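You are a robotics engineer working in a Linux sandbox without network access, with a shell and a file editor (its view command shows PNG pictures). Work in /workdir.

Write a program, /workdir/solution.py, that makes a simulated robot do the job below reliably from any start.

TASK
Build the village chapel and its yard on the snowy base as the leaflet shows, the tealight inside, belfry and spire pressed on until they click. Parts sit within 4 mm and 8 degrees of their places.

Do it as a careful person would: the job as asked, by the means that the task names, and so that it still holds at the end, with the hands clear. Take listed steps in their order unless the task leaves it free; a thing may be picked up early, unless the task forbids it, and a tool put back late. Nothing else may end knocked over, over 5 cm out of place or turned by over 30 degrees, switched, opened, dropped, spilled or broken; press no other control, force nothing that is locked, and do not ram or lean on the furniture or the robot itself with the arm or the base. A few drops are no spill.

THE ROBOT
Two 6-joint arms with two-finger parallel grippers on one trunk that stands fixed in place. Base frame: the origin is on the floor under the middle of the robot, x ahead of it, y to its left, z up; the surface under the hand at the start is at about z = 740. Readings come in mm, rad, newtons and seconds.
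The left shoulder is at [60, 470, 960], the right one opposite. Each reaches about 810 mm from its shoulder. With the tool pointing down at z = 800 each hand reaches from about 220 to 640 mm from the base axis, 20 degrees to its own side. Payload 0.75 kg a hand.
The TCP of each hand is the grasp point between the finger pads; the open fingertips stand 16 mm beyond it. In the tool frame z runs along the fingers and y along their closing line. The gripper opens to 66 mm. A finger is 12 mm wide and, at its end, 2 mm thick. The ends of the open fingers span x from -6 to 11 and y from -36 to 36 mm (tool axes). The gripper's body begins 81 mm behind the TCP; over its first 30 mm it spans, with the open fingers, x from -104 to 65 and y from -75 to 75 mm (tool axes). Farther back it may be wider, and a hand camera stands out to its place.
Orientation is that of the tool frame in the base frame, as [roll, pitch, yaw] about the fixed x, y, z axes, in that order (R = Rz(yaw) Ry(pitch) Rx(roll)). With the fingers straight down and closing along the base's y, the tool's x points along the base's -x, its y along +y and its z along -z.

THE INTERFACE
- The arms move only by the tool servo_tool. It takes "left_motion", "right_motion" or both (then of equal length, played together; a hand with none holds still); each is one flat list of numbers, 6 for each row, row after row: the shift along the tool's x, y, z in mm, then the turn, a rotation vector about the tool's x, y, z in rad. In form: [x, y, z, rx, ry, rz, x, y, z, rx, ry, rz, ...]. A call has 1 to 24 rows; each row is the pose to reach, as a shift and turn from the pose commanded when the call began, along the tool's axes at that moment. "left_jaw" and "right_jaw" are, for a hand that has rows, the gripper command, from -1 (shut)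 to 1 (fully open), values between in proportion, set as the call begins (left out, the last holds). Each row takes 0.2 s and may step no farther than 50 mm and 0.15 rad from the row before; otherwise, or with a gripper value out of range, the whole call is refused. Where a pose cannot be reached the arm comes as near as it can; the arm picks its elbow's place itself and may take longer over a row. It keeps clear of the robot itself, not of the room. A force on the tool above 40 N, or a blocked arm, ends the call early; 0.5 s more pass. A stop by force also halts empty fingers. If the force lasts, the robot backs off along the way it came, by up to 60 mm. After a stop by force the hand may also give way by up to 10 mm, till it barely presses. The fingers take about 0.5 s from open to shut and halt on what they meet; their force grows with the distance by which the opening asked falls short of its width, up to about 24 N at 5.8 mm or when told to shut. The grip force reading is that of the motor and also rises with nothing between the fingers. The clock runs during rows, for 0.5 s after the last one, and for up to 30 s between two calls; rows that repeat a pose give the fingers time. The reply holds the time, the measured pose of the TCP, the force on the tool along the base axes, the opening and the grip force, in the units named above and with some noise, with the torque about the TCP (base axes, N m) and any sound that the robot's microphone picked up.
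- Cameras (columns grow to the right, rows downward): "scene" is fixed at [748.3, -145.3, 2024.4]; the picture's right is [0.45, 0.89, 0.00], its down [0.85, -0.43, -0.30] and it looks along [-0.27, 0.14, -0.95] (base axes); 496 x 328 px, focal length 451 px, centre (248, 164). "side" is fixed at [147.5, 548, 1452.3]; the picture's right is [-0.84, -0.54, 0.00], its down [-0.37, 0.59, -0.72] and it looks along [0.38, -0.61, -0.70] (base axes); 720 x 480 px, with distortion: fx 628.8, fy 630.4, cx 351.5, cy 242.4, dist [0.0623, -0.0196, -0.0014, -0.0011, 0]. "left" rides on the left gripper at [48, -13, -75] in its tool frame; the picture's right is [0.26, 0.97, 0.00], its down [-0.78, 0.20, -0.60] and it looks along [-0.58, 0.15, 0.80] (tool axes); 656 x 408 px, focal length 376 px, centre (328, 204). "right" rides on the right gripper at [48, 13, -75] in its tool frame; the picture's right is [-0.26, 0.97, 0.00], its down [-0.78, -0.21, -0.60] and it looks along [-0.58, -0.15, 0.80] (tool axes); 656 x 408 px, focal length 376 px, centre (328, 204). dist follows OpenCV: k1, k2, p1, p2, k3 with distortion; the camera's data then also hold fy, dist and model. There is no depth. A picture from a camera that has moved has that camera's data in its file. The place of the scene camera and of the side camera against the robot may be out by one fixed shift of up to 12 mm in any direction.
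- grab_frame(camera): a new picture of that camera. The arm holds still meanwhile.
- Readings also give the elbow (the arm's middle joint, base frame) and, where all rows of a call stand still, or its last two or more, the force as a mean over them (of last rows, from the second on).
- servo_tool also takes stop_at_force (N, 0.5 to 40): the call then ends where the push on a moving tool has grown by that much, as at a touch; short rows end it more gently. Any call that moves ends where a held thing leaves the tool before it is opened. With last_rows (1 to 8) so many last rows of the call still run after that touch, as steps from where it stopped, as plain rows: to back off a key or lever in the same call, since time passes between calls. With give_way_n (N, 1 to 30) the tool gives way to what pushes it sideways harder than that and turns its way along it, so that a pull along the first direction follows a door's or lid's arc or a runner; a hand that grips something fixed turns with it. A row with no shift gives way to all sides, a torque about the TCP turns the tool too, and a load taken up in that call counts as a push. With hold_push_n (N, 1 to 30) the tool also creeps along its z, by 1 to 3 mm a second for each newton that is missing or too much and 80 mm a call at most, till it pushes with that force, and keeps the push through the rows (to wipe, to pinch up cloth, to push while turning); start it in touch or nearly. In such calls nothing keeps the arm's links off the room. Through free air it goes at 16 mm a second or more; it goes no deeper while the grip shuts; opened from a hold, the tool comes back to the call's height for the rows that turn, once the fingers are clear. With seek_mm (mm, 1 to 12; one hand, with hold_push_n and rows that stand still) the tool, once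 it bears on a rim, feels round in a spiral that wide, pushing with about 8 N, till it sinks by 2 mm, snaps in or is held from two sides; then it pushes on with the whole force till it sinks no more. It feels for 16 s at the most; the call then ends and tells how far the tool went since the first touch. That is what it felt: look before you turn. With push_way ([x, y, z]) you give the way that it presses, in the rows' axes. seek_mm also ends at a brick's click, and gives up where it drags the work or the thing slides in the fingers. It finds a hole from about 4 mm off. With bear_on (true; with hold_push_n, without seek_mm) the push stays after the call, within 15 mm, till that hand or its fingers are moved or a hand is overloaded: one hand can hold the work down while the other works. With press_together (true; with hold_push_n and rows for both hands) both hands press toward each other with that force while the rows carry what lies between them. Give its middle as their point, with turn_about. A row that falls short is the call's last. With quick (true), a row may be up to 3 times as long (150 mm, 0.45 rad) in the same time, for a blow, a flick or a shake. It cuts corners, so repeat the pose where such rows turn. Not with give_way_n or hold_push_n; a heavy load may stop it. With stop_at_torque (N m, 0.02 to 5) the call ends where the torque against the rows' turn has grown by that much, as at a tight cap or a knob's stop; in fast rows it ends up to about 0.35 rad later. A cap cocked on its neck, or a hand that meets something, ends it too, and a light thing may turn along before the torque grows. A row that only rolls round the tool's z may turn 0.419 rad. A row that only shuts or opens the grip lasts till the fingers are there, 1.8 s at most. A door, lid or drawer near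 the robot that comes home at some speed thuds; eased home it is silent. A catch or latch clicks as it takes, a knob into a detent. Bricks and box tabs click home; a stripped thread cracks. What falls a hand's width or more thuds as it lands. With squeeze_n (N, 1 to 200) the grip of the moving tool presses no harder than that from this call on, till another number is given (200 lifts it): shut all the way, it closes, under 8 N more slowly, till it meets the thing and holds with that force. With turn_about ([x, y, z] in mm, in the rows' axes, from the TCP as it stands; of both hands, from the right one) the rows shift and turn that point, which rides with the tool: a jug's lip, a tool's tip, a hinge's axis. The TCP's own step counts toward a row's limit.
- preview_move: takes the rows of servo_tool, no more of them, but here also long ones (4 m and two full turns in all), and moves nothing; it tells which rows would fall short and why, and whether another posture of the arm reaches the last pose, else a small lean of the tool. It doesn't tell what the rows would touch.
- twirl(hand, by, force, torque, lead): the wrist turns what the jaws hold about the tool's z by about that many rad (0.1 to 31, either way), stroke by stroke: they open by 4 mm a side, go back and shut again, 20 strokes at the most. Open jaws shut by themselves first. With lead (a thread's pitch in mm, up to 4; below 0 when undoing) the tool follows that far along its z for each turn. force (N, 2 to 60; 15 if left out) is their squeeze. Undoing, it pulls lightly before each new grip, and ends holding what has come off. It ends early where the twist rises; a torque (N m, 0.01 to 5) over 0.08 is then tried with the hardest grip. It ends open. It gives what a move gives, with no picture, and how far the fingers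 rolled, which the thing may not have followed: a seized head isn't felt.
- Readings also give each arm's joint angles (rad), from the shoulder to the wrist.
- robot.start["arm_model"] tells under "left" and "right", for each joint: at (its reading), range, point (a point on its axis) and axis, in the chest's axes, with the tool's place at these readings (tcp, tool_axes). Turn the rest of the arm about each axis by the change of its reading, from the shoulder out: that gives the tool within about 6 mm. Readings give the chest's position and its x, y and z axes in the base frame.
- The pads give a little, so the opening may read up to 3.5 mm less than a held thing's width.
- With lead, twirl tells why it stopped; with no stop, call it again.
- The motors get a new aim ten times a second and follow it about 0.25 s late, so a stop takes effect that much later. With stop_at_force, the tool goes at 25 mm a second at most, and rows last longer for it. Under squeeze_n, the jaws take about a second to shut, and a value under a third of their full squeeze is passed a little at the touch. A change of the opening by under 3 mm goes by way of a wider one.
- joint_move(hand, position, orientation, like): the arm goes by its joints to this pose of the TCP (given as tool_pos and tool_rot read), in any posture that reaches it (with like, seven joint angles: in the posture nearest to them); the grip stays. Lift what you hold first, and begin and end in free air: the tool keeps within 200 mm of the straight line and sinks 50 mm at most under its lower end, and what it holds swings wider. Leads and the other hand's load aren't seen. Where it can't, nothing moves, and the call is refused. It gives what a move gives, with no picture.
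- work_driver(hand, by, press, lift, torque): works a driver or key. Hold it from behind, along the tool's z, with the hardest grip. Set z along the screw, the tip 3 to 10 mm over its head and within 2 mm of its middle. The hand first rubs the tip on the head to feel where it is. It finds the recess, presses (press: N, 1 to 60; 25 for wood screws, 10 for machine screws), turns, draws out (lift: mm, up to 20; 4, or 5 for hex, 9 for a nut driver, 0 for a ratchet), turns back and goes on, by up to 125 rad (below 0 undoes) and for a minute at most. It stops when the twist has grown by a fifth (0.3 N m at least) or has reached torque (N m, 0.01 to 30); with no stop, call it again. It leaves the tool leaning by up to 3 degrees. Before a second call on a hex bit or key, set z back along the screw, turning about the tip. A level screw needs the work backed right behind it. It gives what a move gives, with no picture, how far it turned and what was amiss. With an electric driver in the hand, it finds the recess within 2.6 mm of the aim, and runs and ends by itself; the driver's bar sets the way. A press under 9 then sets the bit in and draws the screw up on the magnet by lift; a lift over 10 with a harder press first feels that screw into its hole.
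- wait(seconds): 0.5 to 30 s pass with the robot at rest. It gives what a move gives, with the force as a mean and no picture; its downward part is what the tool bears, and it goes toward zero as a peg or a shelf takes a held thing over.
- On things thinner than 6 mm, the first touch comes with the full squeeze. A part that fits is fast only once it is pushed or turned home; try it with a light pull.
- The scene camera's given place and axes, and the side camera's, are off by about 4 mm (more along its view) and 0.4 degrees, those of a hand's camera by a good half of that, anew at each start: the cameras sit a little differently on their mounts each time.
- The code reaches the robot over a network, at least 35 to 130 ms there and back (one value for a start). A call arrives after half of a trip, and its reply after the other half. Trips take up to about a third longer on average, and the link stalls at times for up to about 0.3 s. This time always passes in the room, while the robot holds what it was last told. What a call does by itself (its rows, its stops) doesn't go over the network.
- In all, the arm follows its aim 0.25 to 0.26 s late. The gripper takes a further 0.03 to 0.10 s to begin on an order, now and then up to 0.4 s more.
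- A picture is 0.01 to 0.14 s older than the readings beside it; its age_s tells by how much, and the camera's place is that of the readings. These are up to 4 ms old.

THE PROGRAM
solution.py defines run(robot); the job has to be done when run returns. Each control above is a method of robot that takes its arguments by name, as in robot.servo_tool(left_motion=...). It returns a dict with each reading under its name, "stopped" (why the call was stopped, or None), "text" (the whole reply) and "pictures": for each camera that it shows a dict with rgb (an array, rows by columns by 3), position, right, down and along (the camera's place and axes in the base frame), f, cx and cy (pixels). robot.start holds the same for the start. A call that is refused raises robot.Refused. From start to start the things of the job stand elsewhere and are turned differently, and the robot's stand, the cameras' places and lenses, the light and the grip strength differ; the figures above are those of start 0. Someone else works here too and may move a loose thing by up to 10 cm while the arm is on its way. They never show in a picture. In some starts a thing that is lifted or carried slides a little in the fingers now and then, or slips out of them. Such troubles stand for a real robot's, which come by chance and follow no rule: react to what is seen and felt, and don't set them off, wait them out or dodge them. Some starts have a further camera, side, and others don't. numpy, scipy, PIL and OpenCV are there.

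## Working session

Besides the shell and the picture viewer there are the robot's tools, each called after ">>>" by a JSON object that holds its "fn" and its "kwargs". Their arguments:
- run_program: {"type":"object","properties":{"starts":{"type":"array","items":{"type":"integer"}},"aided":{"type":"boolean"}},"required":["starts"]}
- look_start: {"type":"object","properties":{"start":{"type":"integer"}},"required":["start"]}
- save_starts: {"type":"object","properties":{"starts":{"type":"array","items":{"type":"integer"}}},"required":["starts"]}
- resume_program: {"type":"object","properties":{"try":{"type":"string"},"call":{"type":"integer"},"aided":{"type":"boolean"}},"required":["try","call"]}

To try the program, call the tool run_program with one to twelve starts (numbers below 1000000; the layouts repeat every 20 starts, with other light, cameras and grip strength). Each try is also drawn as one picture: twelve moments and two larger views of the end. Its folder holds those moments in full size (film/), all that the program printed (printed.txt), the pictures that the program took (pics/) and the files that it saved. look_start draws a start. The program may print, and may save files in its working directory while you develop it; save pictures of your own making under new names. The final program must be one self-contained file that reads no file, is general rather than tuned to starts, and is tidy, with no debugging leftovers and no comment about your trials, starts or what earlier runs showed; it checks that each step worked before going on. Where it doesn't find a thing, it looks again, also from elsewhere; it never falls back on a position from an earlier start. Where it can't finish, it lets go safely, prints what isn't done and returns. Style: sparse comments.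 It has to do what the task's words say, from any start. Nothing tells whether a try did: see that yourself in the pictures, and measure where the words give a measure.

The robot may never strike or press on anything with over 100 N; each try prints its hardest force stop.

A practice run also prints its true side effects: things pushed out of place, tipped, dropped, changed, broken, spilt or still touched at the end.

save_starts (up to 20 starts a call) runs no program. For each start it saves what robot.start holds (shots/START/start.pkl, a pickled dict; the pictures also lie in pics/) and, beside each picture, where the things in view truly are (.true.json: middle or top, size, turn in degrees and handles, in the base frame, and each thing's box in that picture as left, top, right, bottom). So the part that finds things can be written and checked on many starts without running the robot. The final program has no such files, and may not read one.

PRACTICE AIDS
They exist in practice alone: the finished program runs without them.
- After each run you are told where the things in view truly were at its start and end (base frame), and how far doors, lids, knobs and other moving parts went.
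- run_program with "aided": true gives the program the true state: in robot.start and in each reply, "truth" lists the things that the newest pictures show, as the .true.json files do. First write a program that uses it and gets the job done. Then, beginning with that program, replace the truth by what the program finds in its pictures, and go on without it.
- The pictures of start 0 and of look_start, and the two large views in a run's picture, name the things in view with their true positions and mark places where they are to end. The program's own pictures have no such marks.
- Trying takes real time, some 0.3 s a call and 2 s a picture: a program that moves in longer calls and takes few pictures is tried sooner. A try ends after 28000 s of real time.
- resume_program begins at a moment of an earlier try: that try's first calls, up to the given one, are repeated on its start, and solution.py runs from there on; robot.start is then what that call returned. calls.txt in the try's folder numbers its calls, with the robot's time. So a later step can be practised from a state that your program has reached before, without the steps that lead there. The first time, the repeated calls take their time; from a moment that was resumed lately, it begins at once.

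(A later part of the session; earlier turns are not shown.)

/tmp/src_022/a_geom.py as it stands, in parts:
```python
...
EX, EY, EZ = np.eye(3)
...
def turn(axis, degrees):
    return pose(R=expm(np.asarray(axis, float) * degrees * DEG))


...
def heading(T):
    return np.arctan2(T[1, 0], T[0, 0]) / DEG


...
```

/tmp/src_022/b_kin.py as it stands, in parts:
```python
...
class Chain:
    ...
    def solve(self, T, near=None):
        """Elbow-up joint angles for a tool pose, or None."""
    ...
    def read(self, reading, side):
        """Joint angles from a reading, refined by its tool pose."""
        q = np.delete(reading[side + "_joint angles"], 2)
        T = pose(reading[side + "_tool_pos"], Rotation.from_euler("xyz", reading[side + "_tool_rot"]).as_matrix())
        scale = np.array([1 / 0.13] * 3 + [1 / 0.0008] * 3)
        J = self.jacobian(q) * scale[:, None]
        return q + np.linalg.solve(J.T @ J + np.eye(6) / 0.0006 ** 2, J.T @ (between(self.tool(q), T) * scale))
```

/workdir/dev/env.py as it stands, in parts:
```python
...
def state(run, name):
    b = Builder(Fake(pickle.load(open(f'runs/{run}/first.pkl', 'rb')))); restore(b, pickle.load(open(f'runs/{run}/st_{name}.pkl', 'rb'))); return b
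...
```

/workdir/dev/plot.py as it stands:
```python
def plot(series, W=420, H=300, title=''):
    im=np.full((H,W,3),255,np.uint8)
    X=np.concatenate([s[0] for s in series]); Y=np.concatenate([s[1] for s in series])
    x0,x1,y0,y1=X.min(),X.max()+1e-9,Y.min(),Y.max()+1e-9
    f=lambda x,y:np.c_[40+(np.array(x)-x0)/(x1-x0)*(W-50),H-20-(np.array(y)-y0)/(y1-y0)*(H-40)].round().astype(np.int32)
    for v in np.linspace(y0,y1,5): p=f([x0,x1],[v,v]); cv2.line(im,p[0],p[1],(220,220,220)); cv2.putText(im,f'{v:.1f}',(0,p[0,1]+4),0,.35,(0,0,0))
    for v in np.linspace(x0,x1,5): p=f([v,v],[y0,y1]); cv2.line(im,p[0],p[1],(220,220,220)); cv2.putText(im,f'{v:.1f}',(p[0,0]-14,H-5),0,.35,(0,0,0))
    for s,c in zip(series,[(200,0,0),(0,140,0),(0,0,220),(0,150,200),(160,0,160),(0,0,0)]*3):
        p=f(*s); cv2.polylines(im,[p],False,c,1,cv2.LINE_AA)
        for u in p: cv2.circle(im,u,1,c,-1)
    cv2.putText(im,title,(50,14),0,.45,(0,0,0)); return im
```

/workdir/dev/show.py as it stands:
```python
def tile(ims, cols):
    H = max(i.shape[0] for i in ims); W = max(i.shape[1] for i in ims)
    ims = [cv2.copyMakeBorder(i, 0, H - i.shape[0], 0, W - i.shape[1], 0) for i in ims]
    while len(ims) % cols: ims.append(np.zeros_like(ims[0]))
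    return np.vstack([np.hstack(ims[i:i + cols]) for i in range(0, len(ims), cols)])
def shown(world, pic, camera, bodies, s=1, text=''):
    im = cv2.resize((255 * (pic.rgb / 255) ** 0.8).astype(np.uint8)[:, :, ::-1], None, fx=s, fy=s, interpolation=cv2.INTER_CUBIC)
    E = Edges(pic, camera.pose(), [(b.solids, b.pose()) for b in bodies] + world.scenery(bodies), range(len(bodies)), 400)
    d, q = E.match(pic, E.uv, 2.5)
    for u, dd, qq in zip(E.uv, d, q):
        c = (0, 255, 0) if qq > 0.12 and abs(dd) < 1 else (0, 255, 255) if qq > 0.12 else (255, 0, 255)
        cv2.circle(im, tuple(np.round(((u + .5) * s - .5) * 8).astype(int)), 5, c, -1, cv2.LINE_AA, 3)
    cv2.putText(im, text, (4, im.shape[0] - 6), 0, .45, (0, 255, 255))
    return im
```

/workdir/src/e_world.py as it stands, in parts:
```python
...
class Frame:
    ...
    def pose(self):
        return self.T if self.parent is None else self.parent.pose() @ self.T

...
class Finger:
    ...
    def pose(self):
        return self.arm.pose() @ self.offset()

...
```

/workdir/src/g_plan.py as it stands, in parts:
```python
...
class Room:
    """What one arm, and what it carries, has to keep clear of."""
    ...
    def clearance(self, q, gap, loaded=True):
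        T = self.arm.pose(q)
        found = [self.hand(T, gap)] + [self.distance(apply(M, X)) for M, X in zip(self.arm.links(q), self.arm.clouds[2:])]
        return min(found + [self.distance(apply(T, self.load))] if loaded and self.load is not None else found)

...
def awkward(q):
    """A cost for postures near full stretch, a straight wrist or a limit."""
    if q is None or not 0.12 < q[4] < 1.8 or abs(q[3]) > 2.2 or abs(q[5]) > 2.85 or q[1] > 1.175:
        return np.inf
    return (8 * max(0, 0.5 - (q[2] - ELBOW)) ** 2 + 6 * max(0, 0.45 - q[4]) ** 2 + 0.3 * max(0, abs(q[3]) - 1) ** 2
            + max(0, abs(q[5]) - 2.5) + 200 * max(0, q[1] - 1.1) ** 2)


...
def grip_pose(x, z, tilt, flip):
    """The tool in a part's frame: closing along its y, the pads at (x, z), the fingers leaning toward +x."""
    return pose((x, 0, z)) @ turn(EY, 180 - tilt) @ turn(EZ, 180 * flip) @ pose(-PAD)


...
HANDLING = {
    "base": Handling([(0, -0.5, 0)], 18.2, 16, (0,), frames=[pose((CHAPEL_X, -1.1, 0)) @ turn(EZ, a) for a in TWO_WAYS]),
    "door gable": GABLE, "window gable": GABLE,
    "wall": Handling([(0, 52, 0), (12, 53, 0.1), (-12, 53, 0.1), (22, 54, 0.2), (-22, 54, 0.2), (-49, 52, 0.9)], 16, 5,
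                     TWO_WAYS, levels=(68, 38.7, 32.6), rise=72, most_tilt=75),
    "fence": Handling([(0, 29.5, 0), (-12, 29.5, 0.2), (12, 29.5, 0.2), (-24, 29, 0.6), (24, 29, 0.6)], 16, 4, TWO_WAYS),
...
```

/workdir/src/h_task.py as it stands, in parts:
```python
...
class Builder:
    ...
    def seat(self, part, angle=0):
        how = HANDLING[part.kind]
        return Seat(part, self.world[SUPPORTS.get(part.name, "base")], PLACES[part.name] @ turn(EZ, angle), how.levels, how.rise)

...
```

```bash
cd /workdir; cat dev/hooks.py dev/env.py dev/sum.py dev/x2.py dev/ed.py
```

```text
# ======== dev hooks
import pickle, time, os
np.set_printoptions(suppress=True, precision=2, linewidth=200)
class Counted:
    def __init__(s, robot, n=0): s._r, s.n, s.Refused, s.start = robot, n, robot.Refused, robot.start
    def __getattr__(s, k):
        def f(**kw):
            s.n += 1; r = getattr(s._r, k)(**kw)
            if r.get('stopped'): LOG('  STOPPED', r['stopped'])
            if r.get('truth'): s.truth = r['truth']
            return r
        return f
RB = None; T0 = time.time(); LOGF = None
def LOG(*a):
    global LOGF
    if LOGF is None: LOGF = open('log.txt', 'w')
    print(f'[{RB.n if RB else 0} {time.time() - T0:.0f}s]', *[round(x, 2) if isinstance(x, float) else x for x in a], file=LOGF, flush=True)
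def dump(b):
    w = b.world
    idx = {id(f): i for i, f in enumerate(w.frames)}
    fr = [({k: v for k, v in f.__dict__.items() if k in ('error', 'q', 'command', 'jaw', 'friction', 'friction_doubt', 'gap', 'grip', 'force')} if isinstance(f, Arm) else
           dict(T=f.T, parent=None if f.parent is None else idx[id(f.parent)], name=f.name)) for f in w.frames]
    import copy
    return copy.deepcopy(dict(P=w.P, frames=fr, n=RB.n if RB else 0, extra={k: v for k, v in b.__dict__.items() if isinstance(v, (list, dict, set, float, int, str)) and k != 'arms'}))
def restore(b, d):
    w = b.world; w.P = d['P'].copy()
    for f, x in zip(w.frames, d['frames']):
        if isinstance(f, Arm): f.__dict__.update(x); f.now = None; f.caution = 0
        else: f.T, f.parent = x['T'], None if x['parent'] is None else w.frames[x['parent']]
    b.__dict__.update(d['extra'])
def save(b, name): pickle.dump(dump(b), open(f'st_{name}.pkl', 'wb')); LOG('saved', name)
BUILD = None
_init = Builder.__init__
def init(s, robot):
    global BUILD
    _init(s, robot); BUILD = s
Builder.__init__ = init
_pinit = Picture.__init__
def pinit(s, data): _pinit(s, data); s.n = RB.n if RB else 0; s.data = data
Picture.__init__ = pinit
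_fit = View.fit
def fit(v):
    if RB is not None:
        os.makedirs('v', exist_ok=True)
        names = [getattr(x, 'name', 'finger') for x in v.bodies]
        k = len([f for f in os.listdir('v') if f.startswith(f'{v.pic.n:04d}') and f.endswith('pkl')])
        tag = f'v/{v.pic.n:04d}_{k}'
        d = dict(v.pic.data); d['rgb'] = cv2.imencode('.png', d['rgb'])[1] if k == 0 else None
        pickle.dump(dict(state=dump(BUILD), pic=d, cam=v.world.frames.index(v.frames[0]), bodies=names), open(tag + '.pkl', 'wb'))
    before = [inv(v.poses[0]) @ T for T in v.poses[1:]]
    share = _fit(v)
    if RB is not None:
        side = getattr(v.frames[0].parent, 'side', 'scene')
        if not share: LOG('  view', f'{v.pic.n}_{k}', side, names, None)
        else:
            per = [f'{n}:{v.met[(v.E.owner == i) & ~v.E.crease].sum()}/{((v.E.owner == i) & ~v.E.crease).sum()}' for i, n in enumerate(names)]
            LOG('  view', f'{v.pic.n}_{k}', side, ' '.join(per), f'|u| {norm(v.u):.1f} moved', between(before[0], inv(v.poses[0]) @ v.poses[1]) * [1, 1, 1, 57.3, 57.3, 57.3])
            im = (255 * (v.pic.rgb / 255) ** 0.8).astype(np.uint8)[:, :, ::-1].copy()
            for u, m in zip(v.pixels(v.E)[0], v.met): cv2.circle(im, tuple(np.round(u * 8).astype(int)), 5, (0, 255, 0) if m else (255, 0, 255), -1, cv2.LINE_AA, 3)
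            cv2.imwrite(tag + '.jpg', im, [cv2.IMWRITE_JPEG_QUALITY, 92])
    return share
View.fit = fit
_follow = Arm.follow
def follow(s, path, *a, **k):
    ok = _follow(s, path, *a, **k)
    LOG('  move', s.side, ok, 'at', s.pose()[:3, 3].round(1), 'miss', s.pose()[:3, 3] - s.pose(path[-1])[:3, 3], 'dq', ((s.q - path[-1]) * 1000).round(0), 'F', s.force, 'gap', s.gap)
    return ok
Arm.follow = follow
_run = run
def run(robot):
    global RB
    RB = Counted(robot)
    try: (dev if 'dev' in globals() else _run)(RB)
    finally:
        if BUILD: save(BUILD, 'end')
def resumed(robot, path):
    d = pickle.load(open('/workdir/runs/' + path, 'rb')); robot.n = d['n']
    st = pickle.load(open('/workdir/shots/0/start.pkl', 'rb'))
    import glob
    first = {}
    for f in sorted(glob.glob('/workdir/runs/' + path.split('/')[0] + '/first.pkl')): st = pickle.load(open(f, 'rb'))
    now = robot.start; robot.start = st
    pickle.dump(st, open('first.pkl', 'wb'))
    b = Builder(robot); restore(b, d); return b
def fresh(robot):
    pickle.dump(robot.start, open('first.pkl', 'wb')); return Builder(robot)
def foot(b, part, angle=0):
    return between(b.target(part, angle), part.pose()) * [1, 1, 1, 57.3, 57.3, 57.3]
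def doubt(b, part):
    J = part.against(b.base); return np.sqrt(np.diag(J @ b.world.P @ J.T))
SENT = []
_send = Arm.send
def send(s, commands, *a, **k):
    q0, c0, t0 = s.q, s.command, getattr(s, 'reply', {}).get('time', 0)
    ok = _send(s, commands, *a, **k); r = s.reply
    SENT.append(dict(n=RB.n, side=s.side, q0=q0, c0=c0, cs=np.array(commands), q=s.q, t=r['time'], F=np.r_[r[s.side + '_wrist_force'], r[s.side + '_torque']], Fm=r.get(s.side + '_mean force'), ok=ok))
    more = [l for l in r['text'].splitlines() if not l.startswith(('left_', 'right_', 'chest', 'time')) and 'joints allow' not in l]
    odd = {k: v for k, v in r.items() if not k.startswith(('left', 'right', 'chest', 'time', 'text', 'pictures', 'stopped', 'truth'))}
    if more or odd: LOG('  text', more, odd)
    return ok
Arm.send = send
_save = save
def save(b, name): _save(b, name); pickle.dump(SENT, open('sent.pkl', 'wb'))
def resumed_any(robot, pattern):
    """pick the saved state whose arms stand as they do now"""
    import glob
    qs = [Chain(s).read(robot.start, s) for s in SIDES]; best = (9, None)
    for f in glob.glob('/workdir/runs/' + pattern):
        d = pickle.load(open(f, 'rb')); A = [x['q'] for x in d['frames'] if 'q' in x]
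        best = min(best, (norm(A[0] - qs[0]) + norm(A[1] - qs[1]), f))
    print('resumed', best)
    return resumed(robot, best[1][len('/workdir/runs/'):])
import pickle, json, time, sys, glob
for f in sorted(glob.glob('src/*.py')): exec(compile(open(f).read(), f, 'exec'))
exec(open('dev/plot.py').read()); exec(open('dev/show.py').read())
np.set_printoptions(suppress=True, precision=2, linewidth=200)
def truth(s): return json.load(open(f'shots/{s % 20}/pics/000_scene.true.json'))['things']
def tpose(t, z): return pose((*t['centre'][:2], z)) @ turn(EZ, t['yaw'])
def start(s): return pickle.load(open(f'shots/{s}/start.pkl', 'rb'))
class Fake:
    def __init__(s, st): s.start = st
    Refused = Exception
def LOG(*a): print(*a)
def restore(b, d):
    w = b.world; w.P = d['P'].copy()
    for f, x in zip(w.frames, d['frames']):
        if isinstance(f, Arm): f.__dict__.update(x); f.now = None; f.caution = 0
        else: f.T, f.parent = x['T'], None if x['parent'] is None else w.frames[x['parent']]
    b.__dict__.update(d['extra'])
def state(run, name):
    b = Builder(Fake(pickle.load(open(f'runs/{run}/first.pkl', 'rb')))); restore(b, pickle.load(open(f'runs/{run}/st_{name}.pkl', 'rb'))); return b
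def view(run, n, k=0):
    """builder before the fit, picture, camera, bodies"""
    d = pickle.load(open(f'runs/{run}/v/{n:04d}_{k}.pkl', 'rb'))
    b = Builder(Fake(pickle.load(open(f'runs/{run}/first.pkl', 'rb')))); restore(b, d['state'])
    p = d['pic']; p['rgb'] = cv2.imdecode(pickle.load(open(f'runs/{run}/v/{n:04d}_0.pkl', 'rb'))['pic']['rgb'], 1)
    cam = b.world.frames[d['cam']]
    return b, Picture(p), cam, (cam.parent.fingers if d['bodies'][0] == 'finger' else [b.world[x] for x in d['bodies']])
def rectify(pic, Tcam, Tpart, y, xr, zr, s=10):
    xs, zs = np.arange(xr[0], xr[1], 1 / s), np.arange(zr[1], zr[0], -1 / s)
    X = np.stack([*np.meshgrid(xs, [y], zs, indexing='ij')], -1)[:, 0].transpose(1, 0, 2)
    uv = pic.project(apply(inv(Tcam) @ Tpart, X)).astype(np.float32)
    im = cv2.remap(pic.rgb, uv[..., 0], uv[..., 1], cv2.INTER_CUBIC)
    im = (255 * (np.clip(im, 0, 255) / 255) ** 0.85).astype(np.uint8)[:, :, ::-1].copy()
    for x in range(int(np.ceil(xr[0] / 4)) * 4, int(xr[1]), 4):
        U = int((x - xr[0]) * s); cv2.line(im, (U, 0), (U, 8), (0, 255, 255)); 
        if x % 8 == 0: cv2.putText(im, str(x), (U - 10, 20), 0, 0.4, (0, 255, 255))
    for z in range(int(np.ceil(zr[0] / 4)) * 4, int(zr[1]), 4):
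        V = int((zr[1] - z) * s); cv2.line(im, (0, V), (8, V), (0, 255, 255)); cv2.putText(im, str(z), (10, V + 4), 0, 0.4, (0, 255, 255))
    return im
def draw(im, poly, xr, zr, s=10, c=(255, 0, 255)):
    P = np.array([((x - xr[0]) * s, (zr[1] - z) * s) for x, z in poly]); cv2.polylines(im, [np.round(P * 8).astype(np.int32)], True, c, 1, cv2.LINE_AA, 3)
def laid(s, j2=0):
    b = Builder(Fake(start(s))); w = b.world; tr = truth(s); Z = np.zeros(6)
    w['base'].put(None, tpose(tr[0], 760), Z); w['roof'].put(None, tpose(tr[6], 740), Z); w['tealight'].put(None, tpose(tr[1], 740), Z)
    w['rack'].put(None, tpose(dict(centre=(np.array(tr[7]['centre']) + tr[3]['centre']) / 2, yaw=tr[7]['yaw']), 756.4), Z)
    w['strip'].put(None, tpose(tr[13], 756.4), Z)
    pic = Picture(start(s)['pictures']['scene'])
    w['leaflet'].put(None, w.scan(pic, b.scene, w['leaflet'], ((630, 780), (-150, 200)), np.arange(-110, -69, 4), 1.5)[1], Z)
    w['belfry'].put(None, pose((440, -190, 740)), Z); w['spire'].put(None, pose((440, -265, 740)), Z)
    for a in b.arms: a.caution = 0; a.error[1] = j2; a.q = home(a); a.now = None
    return b
import re, os
_B = {}
def qview(run, n, k=0):
    if 'b' not in _B: _B['b'] = Builder(Fake(start(0)))
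    b = _B['b']; d = pickle.load(open(f'runs/{run}/v/{n:04d}_{k}.pkl', 'rb')); restore(b, d['state'])
    p = d['pic']; p['rgb'] = cv2.imdecode(pickle.load(open(f'runs/{run}/v/{n:04d}_0.pkl', 'rb'))['pic']['rgb'], 1)
    cam = b.world.frames[d['cam']]
    return b, Picture(p), cam, (cam.parent.fingers if d['bodies'][0] == 'finger' else [b.world[x] for x in d['bodies']])
def index(pattern):
    """(run, n, k, side, {name: (met, all)}) of all logged views"""
    out = []
    for d in sorted(glob.glob(f'runs/{pattern}*')):
        cnt = {}
        for l in open(d + '/log.txt'):
            m = re.match(r'\[(\d+) \d+s\]   view (\w+) (.*)', l)
            if m:
                n = int(m[1]); k = cnt[n] = cnt.get(n, -1) + 1
                out.append((d[5:], n, k, m[2], {a.strip(): (int(x), int(y)) for a, x, y in re.findall(r'([a-z][a-z 0-9]*):(\d+)/(\d+)', m[3])}))
    return out
def files(pattern):
    """(run, n, side, names, held, {name: (distance, parent)}) of first fits"""
    cache = f'view/idx_{pattern}.pkl'
    if os.path.exists(cache): return pickle.load(open(cache, 'rb'))
    out = []; b = _B.setdefault('b', Builder(Fake(start(0))))
    for f in sorted(glob.glob(f'runs/{pattern}*/v/*_0.pkl')):
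        d = pickle.load(open(f, 'rb')); restore(b, d['state']); cam = b.world.frames[d['cam']]
        if d['bodies'][0] == 'finger' or cam.parent is None: continue
        par = lambda x: 'own' if x.parent is cam.parent else 'held' if isinstance(x.parent, Arm) else getattr(x.parent, 'name', 'table')
        out.append((f.split('/')[1], int(f[-10:-6]), {x: (norm(b.world[x].pose()[:3, 3] - cam.pose()[:3, 3]), par(b.world[x])) for x in d['bodies']}))
    pickle.dump(out, open(cache, 'wb')); return out
def pick(kinds, pattern='022', first=True, parents=None, most=40, seed=0):
    L = [(r, n) for r, n, c in files(pattern) if any(kind(x) in kinds and (not parents or c[x][1] in parents) for x in list(c)[:1 if first else 9])]
    rs = np.random.RandomState(seed); return [L[i] for i in sorted(rs.permutation(len(L))[:most])]
def fitted(run, n, loosen=0.7):
    b, pic, cam, bodies = qview(run, n); bodies = list(dict.fromkeys(bodies))
    for x in bodies: x.loosen(spread(1, 1, 1, 0.5, 0.5, 0.5) * loosen * (1 if isinstance(x.parent, Arm) else np.array([1, 1, .3, .3, .3, 1])))
    v = View(b.world, pic, cam, bodies); return b, v, v.fit()
def zoom(v, body, size=260, dots=True):
    T = inv(v.poses[0]) @ v.poses[1 + v.bodies.index(body)]
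    uv = v.pic.project(apply(T, np.vstack([h.box for h in body.hulls]))); lo = np.clip(uv.min(0) - 8, 0, v.pic.size - 30); hi = np.clip(uv.max(0) + 8, lo + 20, v.pic.size)
    s = size / (hi - lo).max(); M = np.array([[s, 0, -s * lo[0]], [0, s, -s * lo[1]]])
    im = cv2.warpAffine((255 * (v.pic.rgb / 255) ** 0.85).astype(np.uint8)[:, :, ::-1].copy(), M, (size, size), flags=cv2.INTER_CUBIC)
    if dots:
        for u, m, c in zip(v.pixels(v.E)[0], v.met, v.E.crease): cv2.circle(im, tuple(np.round((u - lo) * s * 8).astype(int)), 8 if not c else 4, (0, 255, 0) if m else (255, 0, 255), -1, cv2.LINE_AA, 3)
    return im
def sheet(views, kinds, cols=6, size=260, dots=True, out='view/m.png'):
    ims = []
    for run, n in views:
        b, v, sh = fitted(run, n)
        body = [x for x in v.bodies if x.kind in kinds][0]
        if body not in sh: continue
        im = zoom(v, body, size, dots); cv2.putText(im, f'{run[9:]}:{n} {sh[body]:.2f}', (3, 13), 0, .45, (0, 255, 255)); ims.append(im)
    cv2.imwrite(out, tile(ims, cols))
def refine(kd, make, views, rounds=2):
    """make(p) -> solids, with p(value[, sd]) marking the parameters"""
    init = []; make(lambda v, sd=1.0: (init.append((v, sd)), v)[1]); x0, sd = np.array(init).T; x = x0.copy()
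    def build(x): it = iter(x); return make(lambda v, sd=1.0: next(it))
    for r in range(rounds):
        solids = build(x); moved = [build(x + 1e-4 * e) for e in np.eye(len(x))]
        H, g, shares = np.diag(sd ** -2.), (x0 - x) / sd ** 2, []
        for run, n in views:
            for f in _B.setdefault('b', Builder(Fake(start(0)))).world.bodies.values():
                if f.kind == kd: f.solids = solids
            b, v, sh = fitted(run, n)
            mine = [i for i, f in enumerate(v.bodies) if f.kind == kd and sh.get(f, 0) > 0.35]
            if not mine: continue
            shares += [sh[v.bodies[i]] for i in mine]
            E = v.edges(400); d, q = E.match(v.pic, E.uv, 2.2); uv, G = v.pixels(E); Ju = np.einsum('ni,nij->nj', E.n, G)
            w = q * (q > 0.1) * v.weights(E) / (1 + (d / 1.0) ** 2) ** 2 / 0.5 ** 2 * 0.3
            def pts(sol):
                X = []
                for i, f in enumerate(v.bodies):
                    for s in (sol if f.kind == kd else f.solids):
                        X.append(apply(inv(v.poses[0]) @ v.poses[i + 1] @ s.frame, s.edges(apply(inv(v.poses[i + 1] @ s.frame), v.poses[0][:3, 3]))[0]))
                return np.vstack(X)
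            X0 = pts(solids); Jp = np.zeros((len(d), len(x)))
            for j, m in enumerate(moved):
                X1 = pts(m)
                if X1.shape == X0.shape: Jp[:, j] = ((v.pic.project(X1[E.index]) - v.pic.project(X0[E.index])) * E.n).sum(1) / 1e-4
            A = np.linalg.inv(Ju.T * w @ Ju + np.eye(len(v.u))); B = Jp.T * w @ Ju
            H += Jp.T * w @ Jp - B @ A @ B.T; g += Jp.T * w @ d - B @ A @ (Ju.T * w @ d - v.u)
        x = x + np.linalg.solve(H, g)
        print(kd, len(shares), 'share', np.percentile(shares, [10, 50, 90]))
    print('  ' + '  '.join(f'{a:g}>{b_:.2f}({s:.2f})' for a, b_, s in zip(x0, x, np.sqrt(np.diag(np.linalg.inv(H))))))
    return x
import sys,re,glob
for d in sorted(sum((glob.glob(f'runs/{a}*') for a in sys.argv[1:]),[]), key=lambda d:(d[:8],int(d.split('start')[1]))):
    out=[];pecks=0;flags=''
    for l in open(d+'/log.txt'):
        m=re.match(r'\[(\d+) (\d+)s\] (.*)',l)
        if not m: continue
        n,t,x=m.groups()
        if x.startswith('peck'): pecks+=1
        elif x.startswith('PLACED'):
            name=x[7:x.index('[')].strip(); seen=x[x.index('['):x.index(']')]
            seen=''.join({'True':'+','False':'-','None':'.'}[s.strip()] for s in seen[1:].split(','))
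            out.append(f"{name.replace(' ','')[:4]}{name[-1] if name[-1].isdigit() else ''}:{pecks}{'' if seen=='++' else seen}"); pecks=0
        elif x.startswith(('LOST','BACK','STUCK','NOTE')): out.append(f'<{n} {x[:70]}>')
        elif 'STOPPED' in x: out.append(f'<{n} {x.strip()[:60]}>')
        elif 'heard' in x and 'snap' not in x: out.append(f'<{n} {x.strip()[:40]}>')
        elif x.startswith('spot') and int(n)>30: out.append(f'<{n} {x[:22]}>')
    print(d[5:],f'{t}s',' '.join(out))
def dev(robot):
    b = resumed_any(robot, '023_*/st_[st][pr][ie]*.pkl')
    HANDLING['tree'].pads=[(0,24,0)]; HANDLING['tree'].opening=46; HANDLING['tree'].width=30
    HANDLING['tall tree'].pads=[(0,23,0)]; HANDLING['tall tree'].opening=52; HANDLING['tall tree'].width=36
    try:
        for name in YARD[:3]:
            if b.world[name].parent is not b.base: b.carry(b.world[name]); save(b, name.replace(' ', '_'))
    except Stuck as e:
        print('STUCK', e); LOG('STUCK', e)
class Ed:
    def __init__(s, f): s.f = f; s.s = open(f).read()
    def rep(s, a, b):
        assert s.s.count(a) == 1, (a, s.s.count(a)); s.s = s.s.replace(a, b); return s
    def span(s, a, b, new):
        assert s.s.count(a) == 1, (a, s.s.count(a)); i = s.s.index(a); j = s.s.index(b, i + 1) if b else len(s.s); s.s = s.s[:i] + new + s.s[j:]; return s
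    def save(s): open(s.f, 'w').write(s.s)
```

```bash
cd /workdir; python dev/sum.py 027; grep -h "PLAN fence\|DRAW" runs/027_start24/log.txt runs/027_start30/log.txt | cut -c1-200; for s in 20 21 22 23 25 26 34 36 37 38; do echo $s $(grep -h "PLAN fence 2" runs/027_start$s/log.txt | tail -1| cut -c1-200); done
```

```text
027_start20 967s teal:3 door:2 wind:1 wall1:10 wall2:3+. roof:0 belf:1 spir:2+. tree1:16 tree2:1 tall:1+- lant:1 snow:1 fenc1:1 fenc2:6 fenc3:1 fenc4:1
027_start21 854s teal:1 door:1 wind:1 wall1:3+. wall2:3 roof:0 belf:2 spir:1+. tree1:1 tree2:2 tall:6 lant:1 snow:1 fenc1:1 fenc2:1 fenc3:2 fenc4:1
027_start22 858s teal:1 door:1 wind:2 wall1:3+. wall2:3 roof:0 belf:1 spir:1+. tree1:1 tree2:1 tall:8 lant:1 snow:1 fenc1:1 fenc2:1 fenc3:1 fenc4:1
027_start23 851s teal:1 door:3 wind:1 wall1:5+- wall2:4+. roof:0 belf:1 spir:1+- tree1:1 tree2:2 tall:3 lant:1 snow:1 fenc1:1 fenc2:3 fenc3:1 fenc4:1
027_start24 757s teal:1 door:1 wind:2 wall1:6+. wall2:3 roof:0 belf:3 spir:1+. tree1:3 tree2:1 tall:1 lant:1 snow:1 fenc1:1 <567 STUCK there is no way to hold the fence>
027_start25 937s teal:1 door:1 wind:1 wall1:3+- wall2:10 roof:0 belf:1 spir:1+. tree1:1 tree2:1 tall:32 lant:1 snow:1 fenc1:1 fenc2:2 fenc3:1 fenc4:1
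027_start26 950s teal:1 door:1 wind:3 wall1:14 wall2:4+. <305 spot roof 0.65659267 [> roof:0 belf:1 spir:1 tree1:1 tree2:1 tall:1 lant:1 snow:1 fenc1:1 fenc2:1 fenc3:1 fenc4:2
027_start30 937s teal:1 door:1 wind:1 wall1:3+. wall2:2+. roof:0 belf:1 spir:1+. tree1:1 tree2:1 tall:1 lant:1 snow:1 fenc1:1 <530 BACK the place of the fence is out of reach> fenc2:3 <585 BACK the place of the fence is out of reach> fenc2:5 fenc2:5 fenc3:1 fenc4:1
027_start34 906s teal:1 door:11 wind:1 wall1:4+- wall2:5+. roof:0 belf:1 spir:1 tree1:1 tree2:1 <579 BACK the tall tree doesn't go in> tall:62-- <686 NOTE confirm tall tree False [0. 0. 0. 0. 0. 0.]> <690 NOTE confirm tall tree False [0. 0. 0. 0. 0. 0.]> <694 NOTE confirm tall tree False [0. 0. 0. 0. 0. 0.]> <710 spot strip 0.3370434 [> <716 spot strip 0.3175507 [> <716 STUCK the tall tree can't be found>
027_start36 713s teal:1 door:1 wind:1 wall1:2 wall2:3 roof:0 belf:1 spir:1+. tree1:1 tree2:1 <484 BACK the tall tree doesn't go in> <540 STUCK the tall tree doesn't go in>
027_start37 886s teal:1 door:2 wind:1 wall1:2 wall2:13+. roof:0 belf:1 spir:3+. tree1:2 tree2:1 tall:1 lant:1 snow:1 fenc1:1 fenc2:1 fenc3:1 fenc4:1
027_start38 955s teal:1 door:4 wind:1 wall1:5 wall2:11+. <338 spot roof 0.4849797 [ > roof:0 belf:2 spir:1+. tree1:1 tree2:1 tall:2 lant:1 snow:1 fenc1:1 fenc2:1 fenc3:3 fenc4:1
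[25 57s] DRAW [0. 0. 0.]
[532 702s] PLAN fence 1 right 2.47 [180, 0] [-24.   0.  29.] 45.0
[534 708s] PLAN fence 1 right 2.33 [180, 0] [-24.   0.  29.] 45.0
[25 64s] DRAW [0. 0. 0.]
[470 600s] PLAN fence 1 right 1.97 [180, 0] [-24.   0.  29.] 45.0
[472 604s] PLAN fence 1 right 2.03 [180, 0] [-24.   0.  29.] 45.0
[504 646s] PLAN fence 2 left 2.61 [0, 0] [24.  0. 29.] 20.0
[508 653s] PLAN fence 2 left 2.61 [0, 0] [24.  0. 29.] 20.0
[554 716s] PLAN fence 2 left 2.49 [0, 0] [24.  0. 29.] 20.0
[556 720s] PLAN fence 2 left 2.51 [180, 0] [24.  0. 29.] 20.0
[612 802s] PLAN fence 2 left 2.65 [0, 0] [24.  0. 29.] 20.0
[614 805s] PLAN fence 2 left 2.65 [0, 0] [24.  0. 29.] 20.0
[654 850s] PLAN fence 3 left 1.18 [180, 0] [-12.    0.   29.5] 30.0
[657 855s] PLAN fence 3 left 1.18 [180, 0] [-12.    0.   29.5] 30.0
[688 892s] PLAN fence 4 left 1.38 [0, 0] [-12.    0.   29.5] 20.0
[691 896s] PLAN fence 4 left 1.38 [0, 0] [-12.    0.   29.5] 20.0
20 [615 811s] PLAN fence 2 right 2.47 [180, 180] [-24. 0. 29.] 45.0
21 [568 721s] PLAN fence 2 right 1.48 [180, 180] [-12. 0. 29.5] 40.0
22 [565 725s] PLAN fence 2 left 0.72 [0, 180] [ 0. 0. 29.5] 0.0
23 [555 700s] PLAN fence 2 left 1.57 [180, 0] [12. 0. 29.5] 15.0
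25 [656 829s] PLAN fence 2 left 0.81 [0, 0] [ 0. 0. 29.5] 5.0
26 [614 818s] PLAN fence 2 right 2.82 [180, 180] [-24. 0. 29.] 45.0
34
36
37 [604 773s] PLAN fence 2 right 2.26 [180, 180] [-24. 0. 29.] 45.0
38 [644 839s] PLAN fence 2 left 2.44 [0, 0] [24. 0. 29.] 20.0
```

View /workdir/start0/pics/000_scene.png

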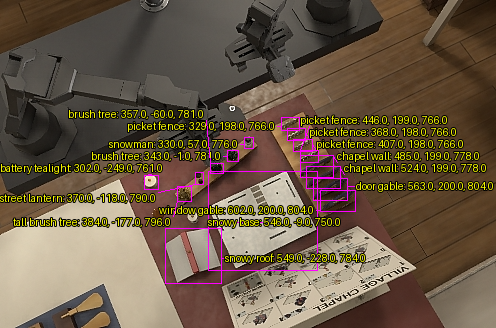

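```bash
cd /workdir; cat > dev/t1.py <<'E'
exec(open('dev/env.py').read())
b = state('027_start24', 'fence_1'); w = b.world
part = w['fence 2']; tgt = b.seat(part).pose()
print(part.pose()[:3,3], heading(part.pose()), tgt[:3,3], heading(tgt), w['base'].pose()[:3,3], [a.error[:9] for a in b.arms])
for arm in b.arms:
    room = Room(arm, [part], alone=True)
    for x, z, c in HANDLING['fence'].pads[::1]:
      if x > 0: continue
      for tilt in range(0, 70, 10):
        row = []
        for where, rise in ((part.pose(), 25), (tgt, 26)):
            for a in (0, 180):
                g = grip_pose(x, z, tilt, 0); T = where @ turn(EZ, a) @ g; q = arm.solve(T)
                row.append('   none        ' if q is None else f'{awkward(q):4.1f} q1 {q[1]:.2f} q2 {q[2]:.2f} q4 {q[4]:.2f} c{room.clearance(q, 16, False):5.1f}')
        if not all('none' in r for r in row[:2]) or not all('none' in r for r in row[2:]): print(arm.side[0], x, tilt, ' | '.join(row))
E
python dev/t1.py
```

```text
[382.09 196.26 745.95] -85.60062751334725 [410.83 -67.26 749.73] -83.5195863829265 [487.77 -18.26 759.83] [array([-0.01, -0.  , -0.  ,  0.  , -0.01, -0.05, -8.14, -2.58, -2.12]), array([  0.02,   0.  ,  -0.01,  -0.04,  -0.04,   0.02, -11.48,  -1.61,  -2.56])]
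l 0 0  0.0 q1 0.54 q2 1.76 q4 0.86 c 14.7 |  0.0 q1 0.53 q2 1.78 q4 0.85 c 14.7 |    none         |    none        
l 0 10  0.0 q1 0.49 q2 1.87 q4 0.69 c 13.8 |  0.0 q1 0.60 q2 1.65 q4 1.03 c 13.8 |    none         |    none        
l 0 20  0.0 q1 0.46 q2 1.97 q4 0.58 c 13.0 |  0.1 q1 0.69 q2 1.52 q4 1.23 c 13.0 |  0.0 q1 1.07 q2 0.75 q4 1.04 c-12.6 |    none        
l 0 30  0.0 q1 0.46 q2 2.05 q4 0.56 c 11.7 |  0.2 q1 0.79 q2 1.37 q4 1.43 c 11.7 |  0.0 q1 0.96 q2 1.03 q4 0.76 c-15.5 |    none        
l 0 40  0.0 q1 0.49 q2 2.11 q4 0.64 c 10.9 |  0.2 q1 0.91 q2 1.22 q4 1.62 c 10.9 |  0.0 q1 0.90 q2 1.21 q4 0.56 c-18.3 |    none        
l 0 50  0.1 q1 0.55 q2 2.15 q4 0.79 c 10.9 |  inf q1 1.04 q2 1.05 q4 1.82 c 10.9 |  0.0 q1 0.89 q2 1.34 q4 0.49 c-19.8 |    none        
l 0 60  0.3 q1 0.64 q2 2.16 q4 0.97 c 10.3 |  inf q1 1.18 q2 0.86 q4 2.02 c -1.8 |  0.2 q1 0.92 q2 1.42 q4 0.58 c-20.4 |    none        
l -12 0  0.0 q1 0.52 q2 1.80 q4 0.84 c 14.7 |  0.0 q1 0.55 q2 1.74 q4 0.87 c 14.7 |    none         |    none        
l -12 10  0.0 q1 0.47 q2 1.91 q4 0.68 c 13.8 |  0.0 q1 0.62 q2 1.61 q4 1.06 c 13.8 |    none         |    none        
l -12 20  0.0 q1 0.44 q2 2.00 q4 0.58 c 13.0 |  0.1 q1 0.72 q2 1.47 q4 1.26 c 13.0 |  0.0 q1 1.01 q2 0.86 q4 0.99 c -8.1 |    none        
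l -12 30  0.0 q1 0.45 q2 2.08 q4 0.56 c 12.5 |  0.2 q1 0.82 q2 1.32 q4 1.46 c 12.5 |  0.0 q1 0.92 q2 1.11 q4 0.73 c-12.0 |    none        
l -12 40  0.0 q1 0.48 q2 2.13 q4 0.65 c 12.1 |  0.2 q1 0.94 q2 1.15 q4 1.66 c 12.1 |  0.0 q1 0.87 q2 1.28 q4 0.55 c-10.0 |    none        
l -12 50  0.1 q1 0.54 q2 2.17 q4 0.80 c 11.9 |  inf q1 1.08 q2 0.97 q4 1.87 c 11.9 |  0.0 q1 0.87 q2 1.40 q4 0.50 c-11.3 |    none        
l -12 60  0.3 q1 0.63 q2 2.17 q4 0.98 c 12.0 |    none         |  0.2 q1 0.89 q2 1.48 q4 0.59 c-13.4 |    none        
l -24 0  0.0 q1 0.50 q2 1.84 q4 0.82 c 14.2 |  0.0 q1 0.57 q2 1.70 q4 0.88 c 14.2 |    none         |    none        
l -24 10  0.0 q1 0.45 q2 1.94 q4 0.67 c 13.3 |  0.0 q1 0.65 q2 1.56 q4 1.08 c 13.3 |  0.2 q1 1.13 q2 0.60 q4 1.28 c -5.1 |    none        
l -24 20  0.0 q1 0.43 q2 2.03 q4 0.57 c 12.5 |  0.1 q1 0.74 q2 1.42 q4 1.28 c 12.5 |  0.0 q1 0.97 q2 0.96 q4 0.94 c -5.7 |    none        
l -24 30  0.0 q1 0.44 q2 2.10 q4 0.57 c 12.0 |  0.2 q1 0.85 q2 1.25 q4 1.49 c 12.0 |  0.0 q1 0.88 q2 1.18 q4 0.70 c -7.5 |    none        
l -24 40  0.0 q1 0.47 q2 2.15 q4 0.66 c 11.6 |  0.2 q1 0.98 q2 1.08 q4 1.70 c 11.6 |  0.0 q1 0.84 q2 1.34 q4 0.53 c -6.1 |    none        
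l -24 50  0.1 q1 0.54 q2 2.18 q4 0.82 c 11.4 |  inf q1 1.12 q2 0.87 q4 1.91 c  3.7 |  0.0 q1 0.84 q2 1.45 q4 0.50 c -4.8 |    none        
l -24 60  0.3 q1 0.63 q2 2.19 q4 1.00 c 11.5 |    none         |  0.2 q1 0.87 q2 1.53 q4 0.61 c -8.5 |    none        
r 0 0    none         |    none         |  0.0 q1 0.85 q2 1.14 q4 1.20 c  9.4 |  0.0 q1 0.87 q2 1.11 q4 1.22 c 10.0
r 0 10    none         |    none         |  0.0 q1 0.96 q2 0.93 q4 1.42 c  0.2 |  0.0 q1 0.79 q2 1.28 q4 1.02 c  9.4
r 0 20    none         |    none         |  0.1 q1 1.12 q2 0.64 q4 1.68 c-12.6 |  0.0 q1 0.74 q2 1.41 q4 0.87 c  9.4
r 0 30    none         |    none         |    none         |  0.0 q1 0.71 q2 1.52 q4 0.78 c  9.2
r 0 40    none         |    none         |    none         |  0.0 q1 0.72 q2 1.60 q4 0.77 c  9.9
r 0 50    none         |    none         |    none         |  0.0 q1 0.75 q2 1.65 q4 0.83 c  8.0
r 0 60    none         |    none         |    none         |  0.1 q1 0.80 q2 1.68 q4 0.95 c  2.8
r -12 0    none         |    none         |  0.0 q1 0.88 q2 1.08 q4 1.23 c  4.9 |  0.0 q1 0.84 q2 1.17 q4 1.19 c  9.1
r -12 10    none         |    none         |  0.0 q1 1.00 q2 0.85 q4 1.47 c -7.1 |  0.0 q1 0.76 q2 1.32 q4 1.00 c  9.6
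r -12 20    none         |    none         |    none         |  0.0 q1 0.72 q2 1.45 q4 0.86 c  9.8
r -12 30    none         |    none         |    none         |  0.0 q1 0.70 q2 1.55 q4 0.78 c 10.9
r -12 40    none         |    none         |    none         |  0.0 q1 0.70 q2 1.63 q4 0.77 c 12.3
r -12 50    none         |    none         |    none         |  0.0 q1 0.74 q2 1.68 q4 0.84 c  5.6
r -12 60    none         |    none         |    none         |  0.1 q1 0.79 q2 1.70 q4 0.97 c -1.0
r -24 0    none         |    none         |  0.0 q1 0.92 q2 1.01 q4 1.27 c -7.1 |  0.0 q1 0.81 q2 1.22 q4 1.16 c  9.4
r -24 10    none         |    none         |  0.0 q1 1.05 q2 0.75 q4 1.51 c -5.1 |  0.0 q1 0.74 q2 1.37 q4 0.98 c  9.9
r -24 20    none         |    none         |    none         |  0.0 q1 0.70 q2 1.49 q4 0.85 c 11.8
r -24 30    none         |    none         |    none         |  0.0 q1 0.68 q2 1.59 q4 0.78 c 12.3
r -24 40    none         |    none         |    none         |  0.0 q1 0.69 q2 1.66 q4 0.78 c  8.6
r -24 50    none         |    none         |    none         |  0.0 q1 0.73 q2 1.70 q4 0.86 c  3.7
r -24 60    none         |    none         |    none         |  0.1 q1 0.78 q2 1.72 q4 0.98 c -1.9
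```

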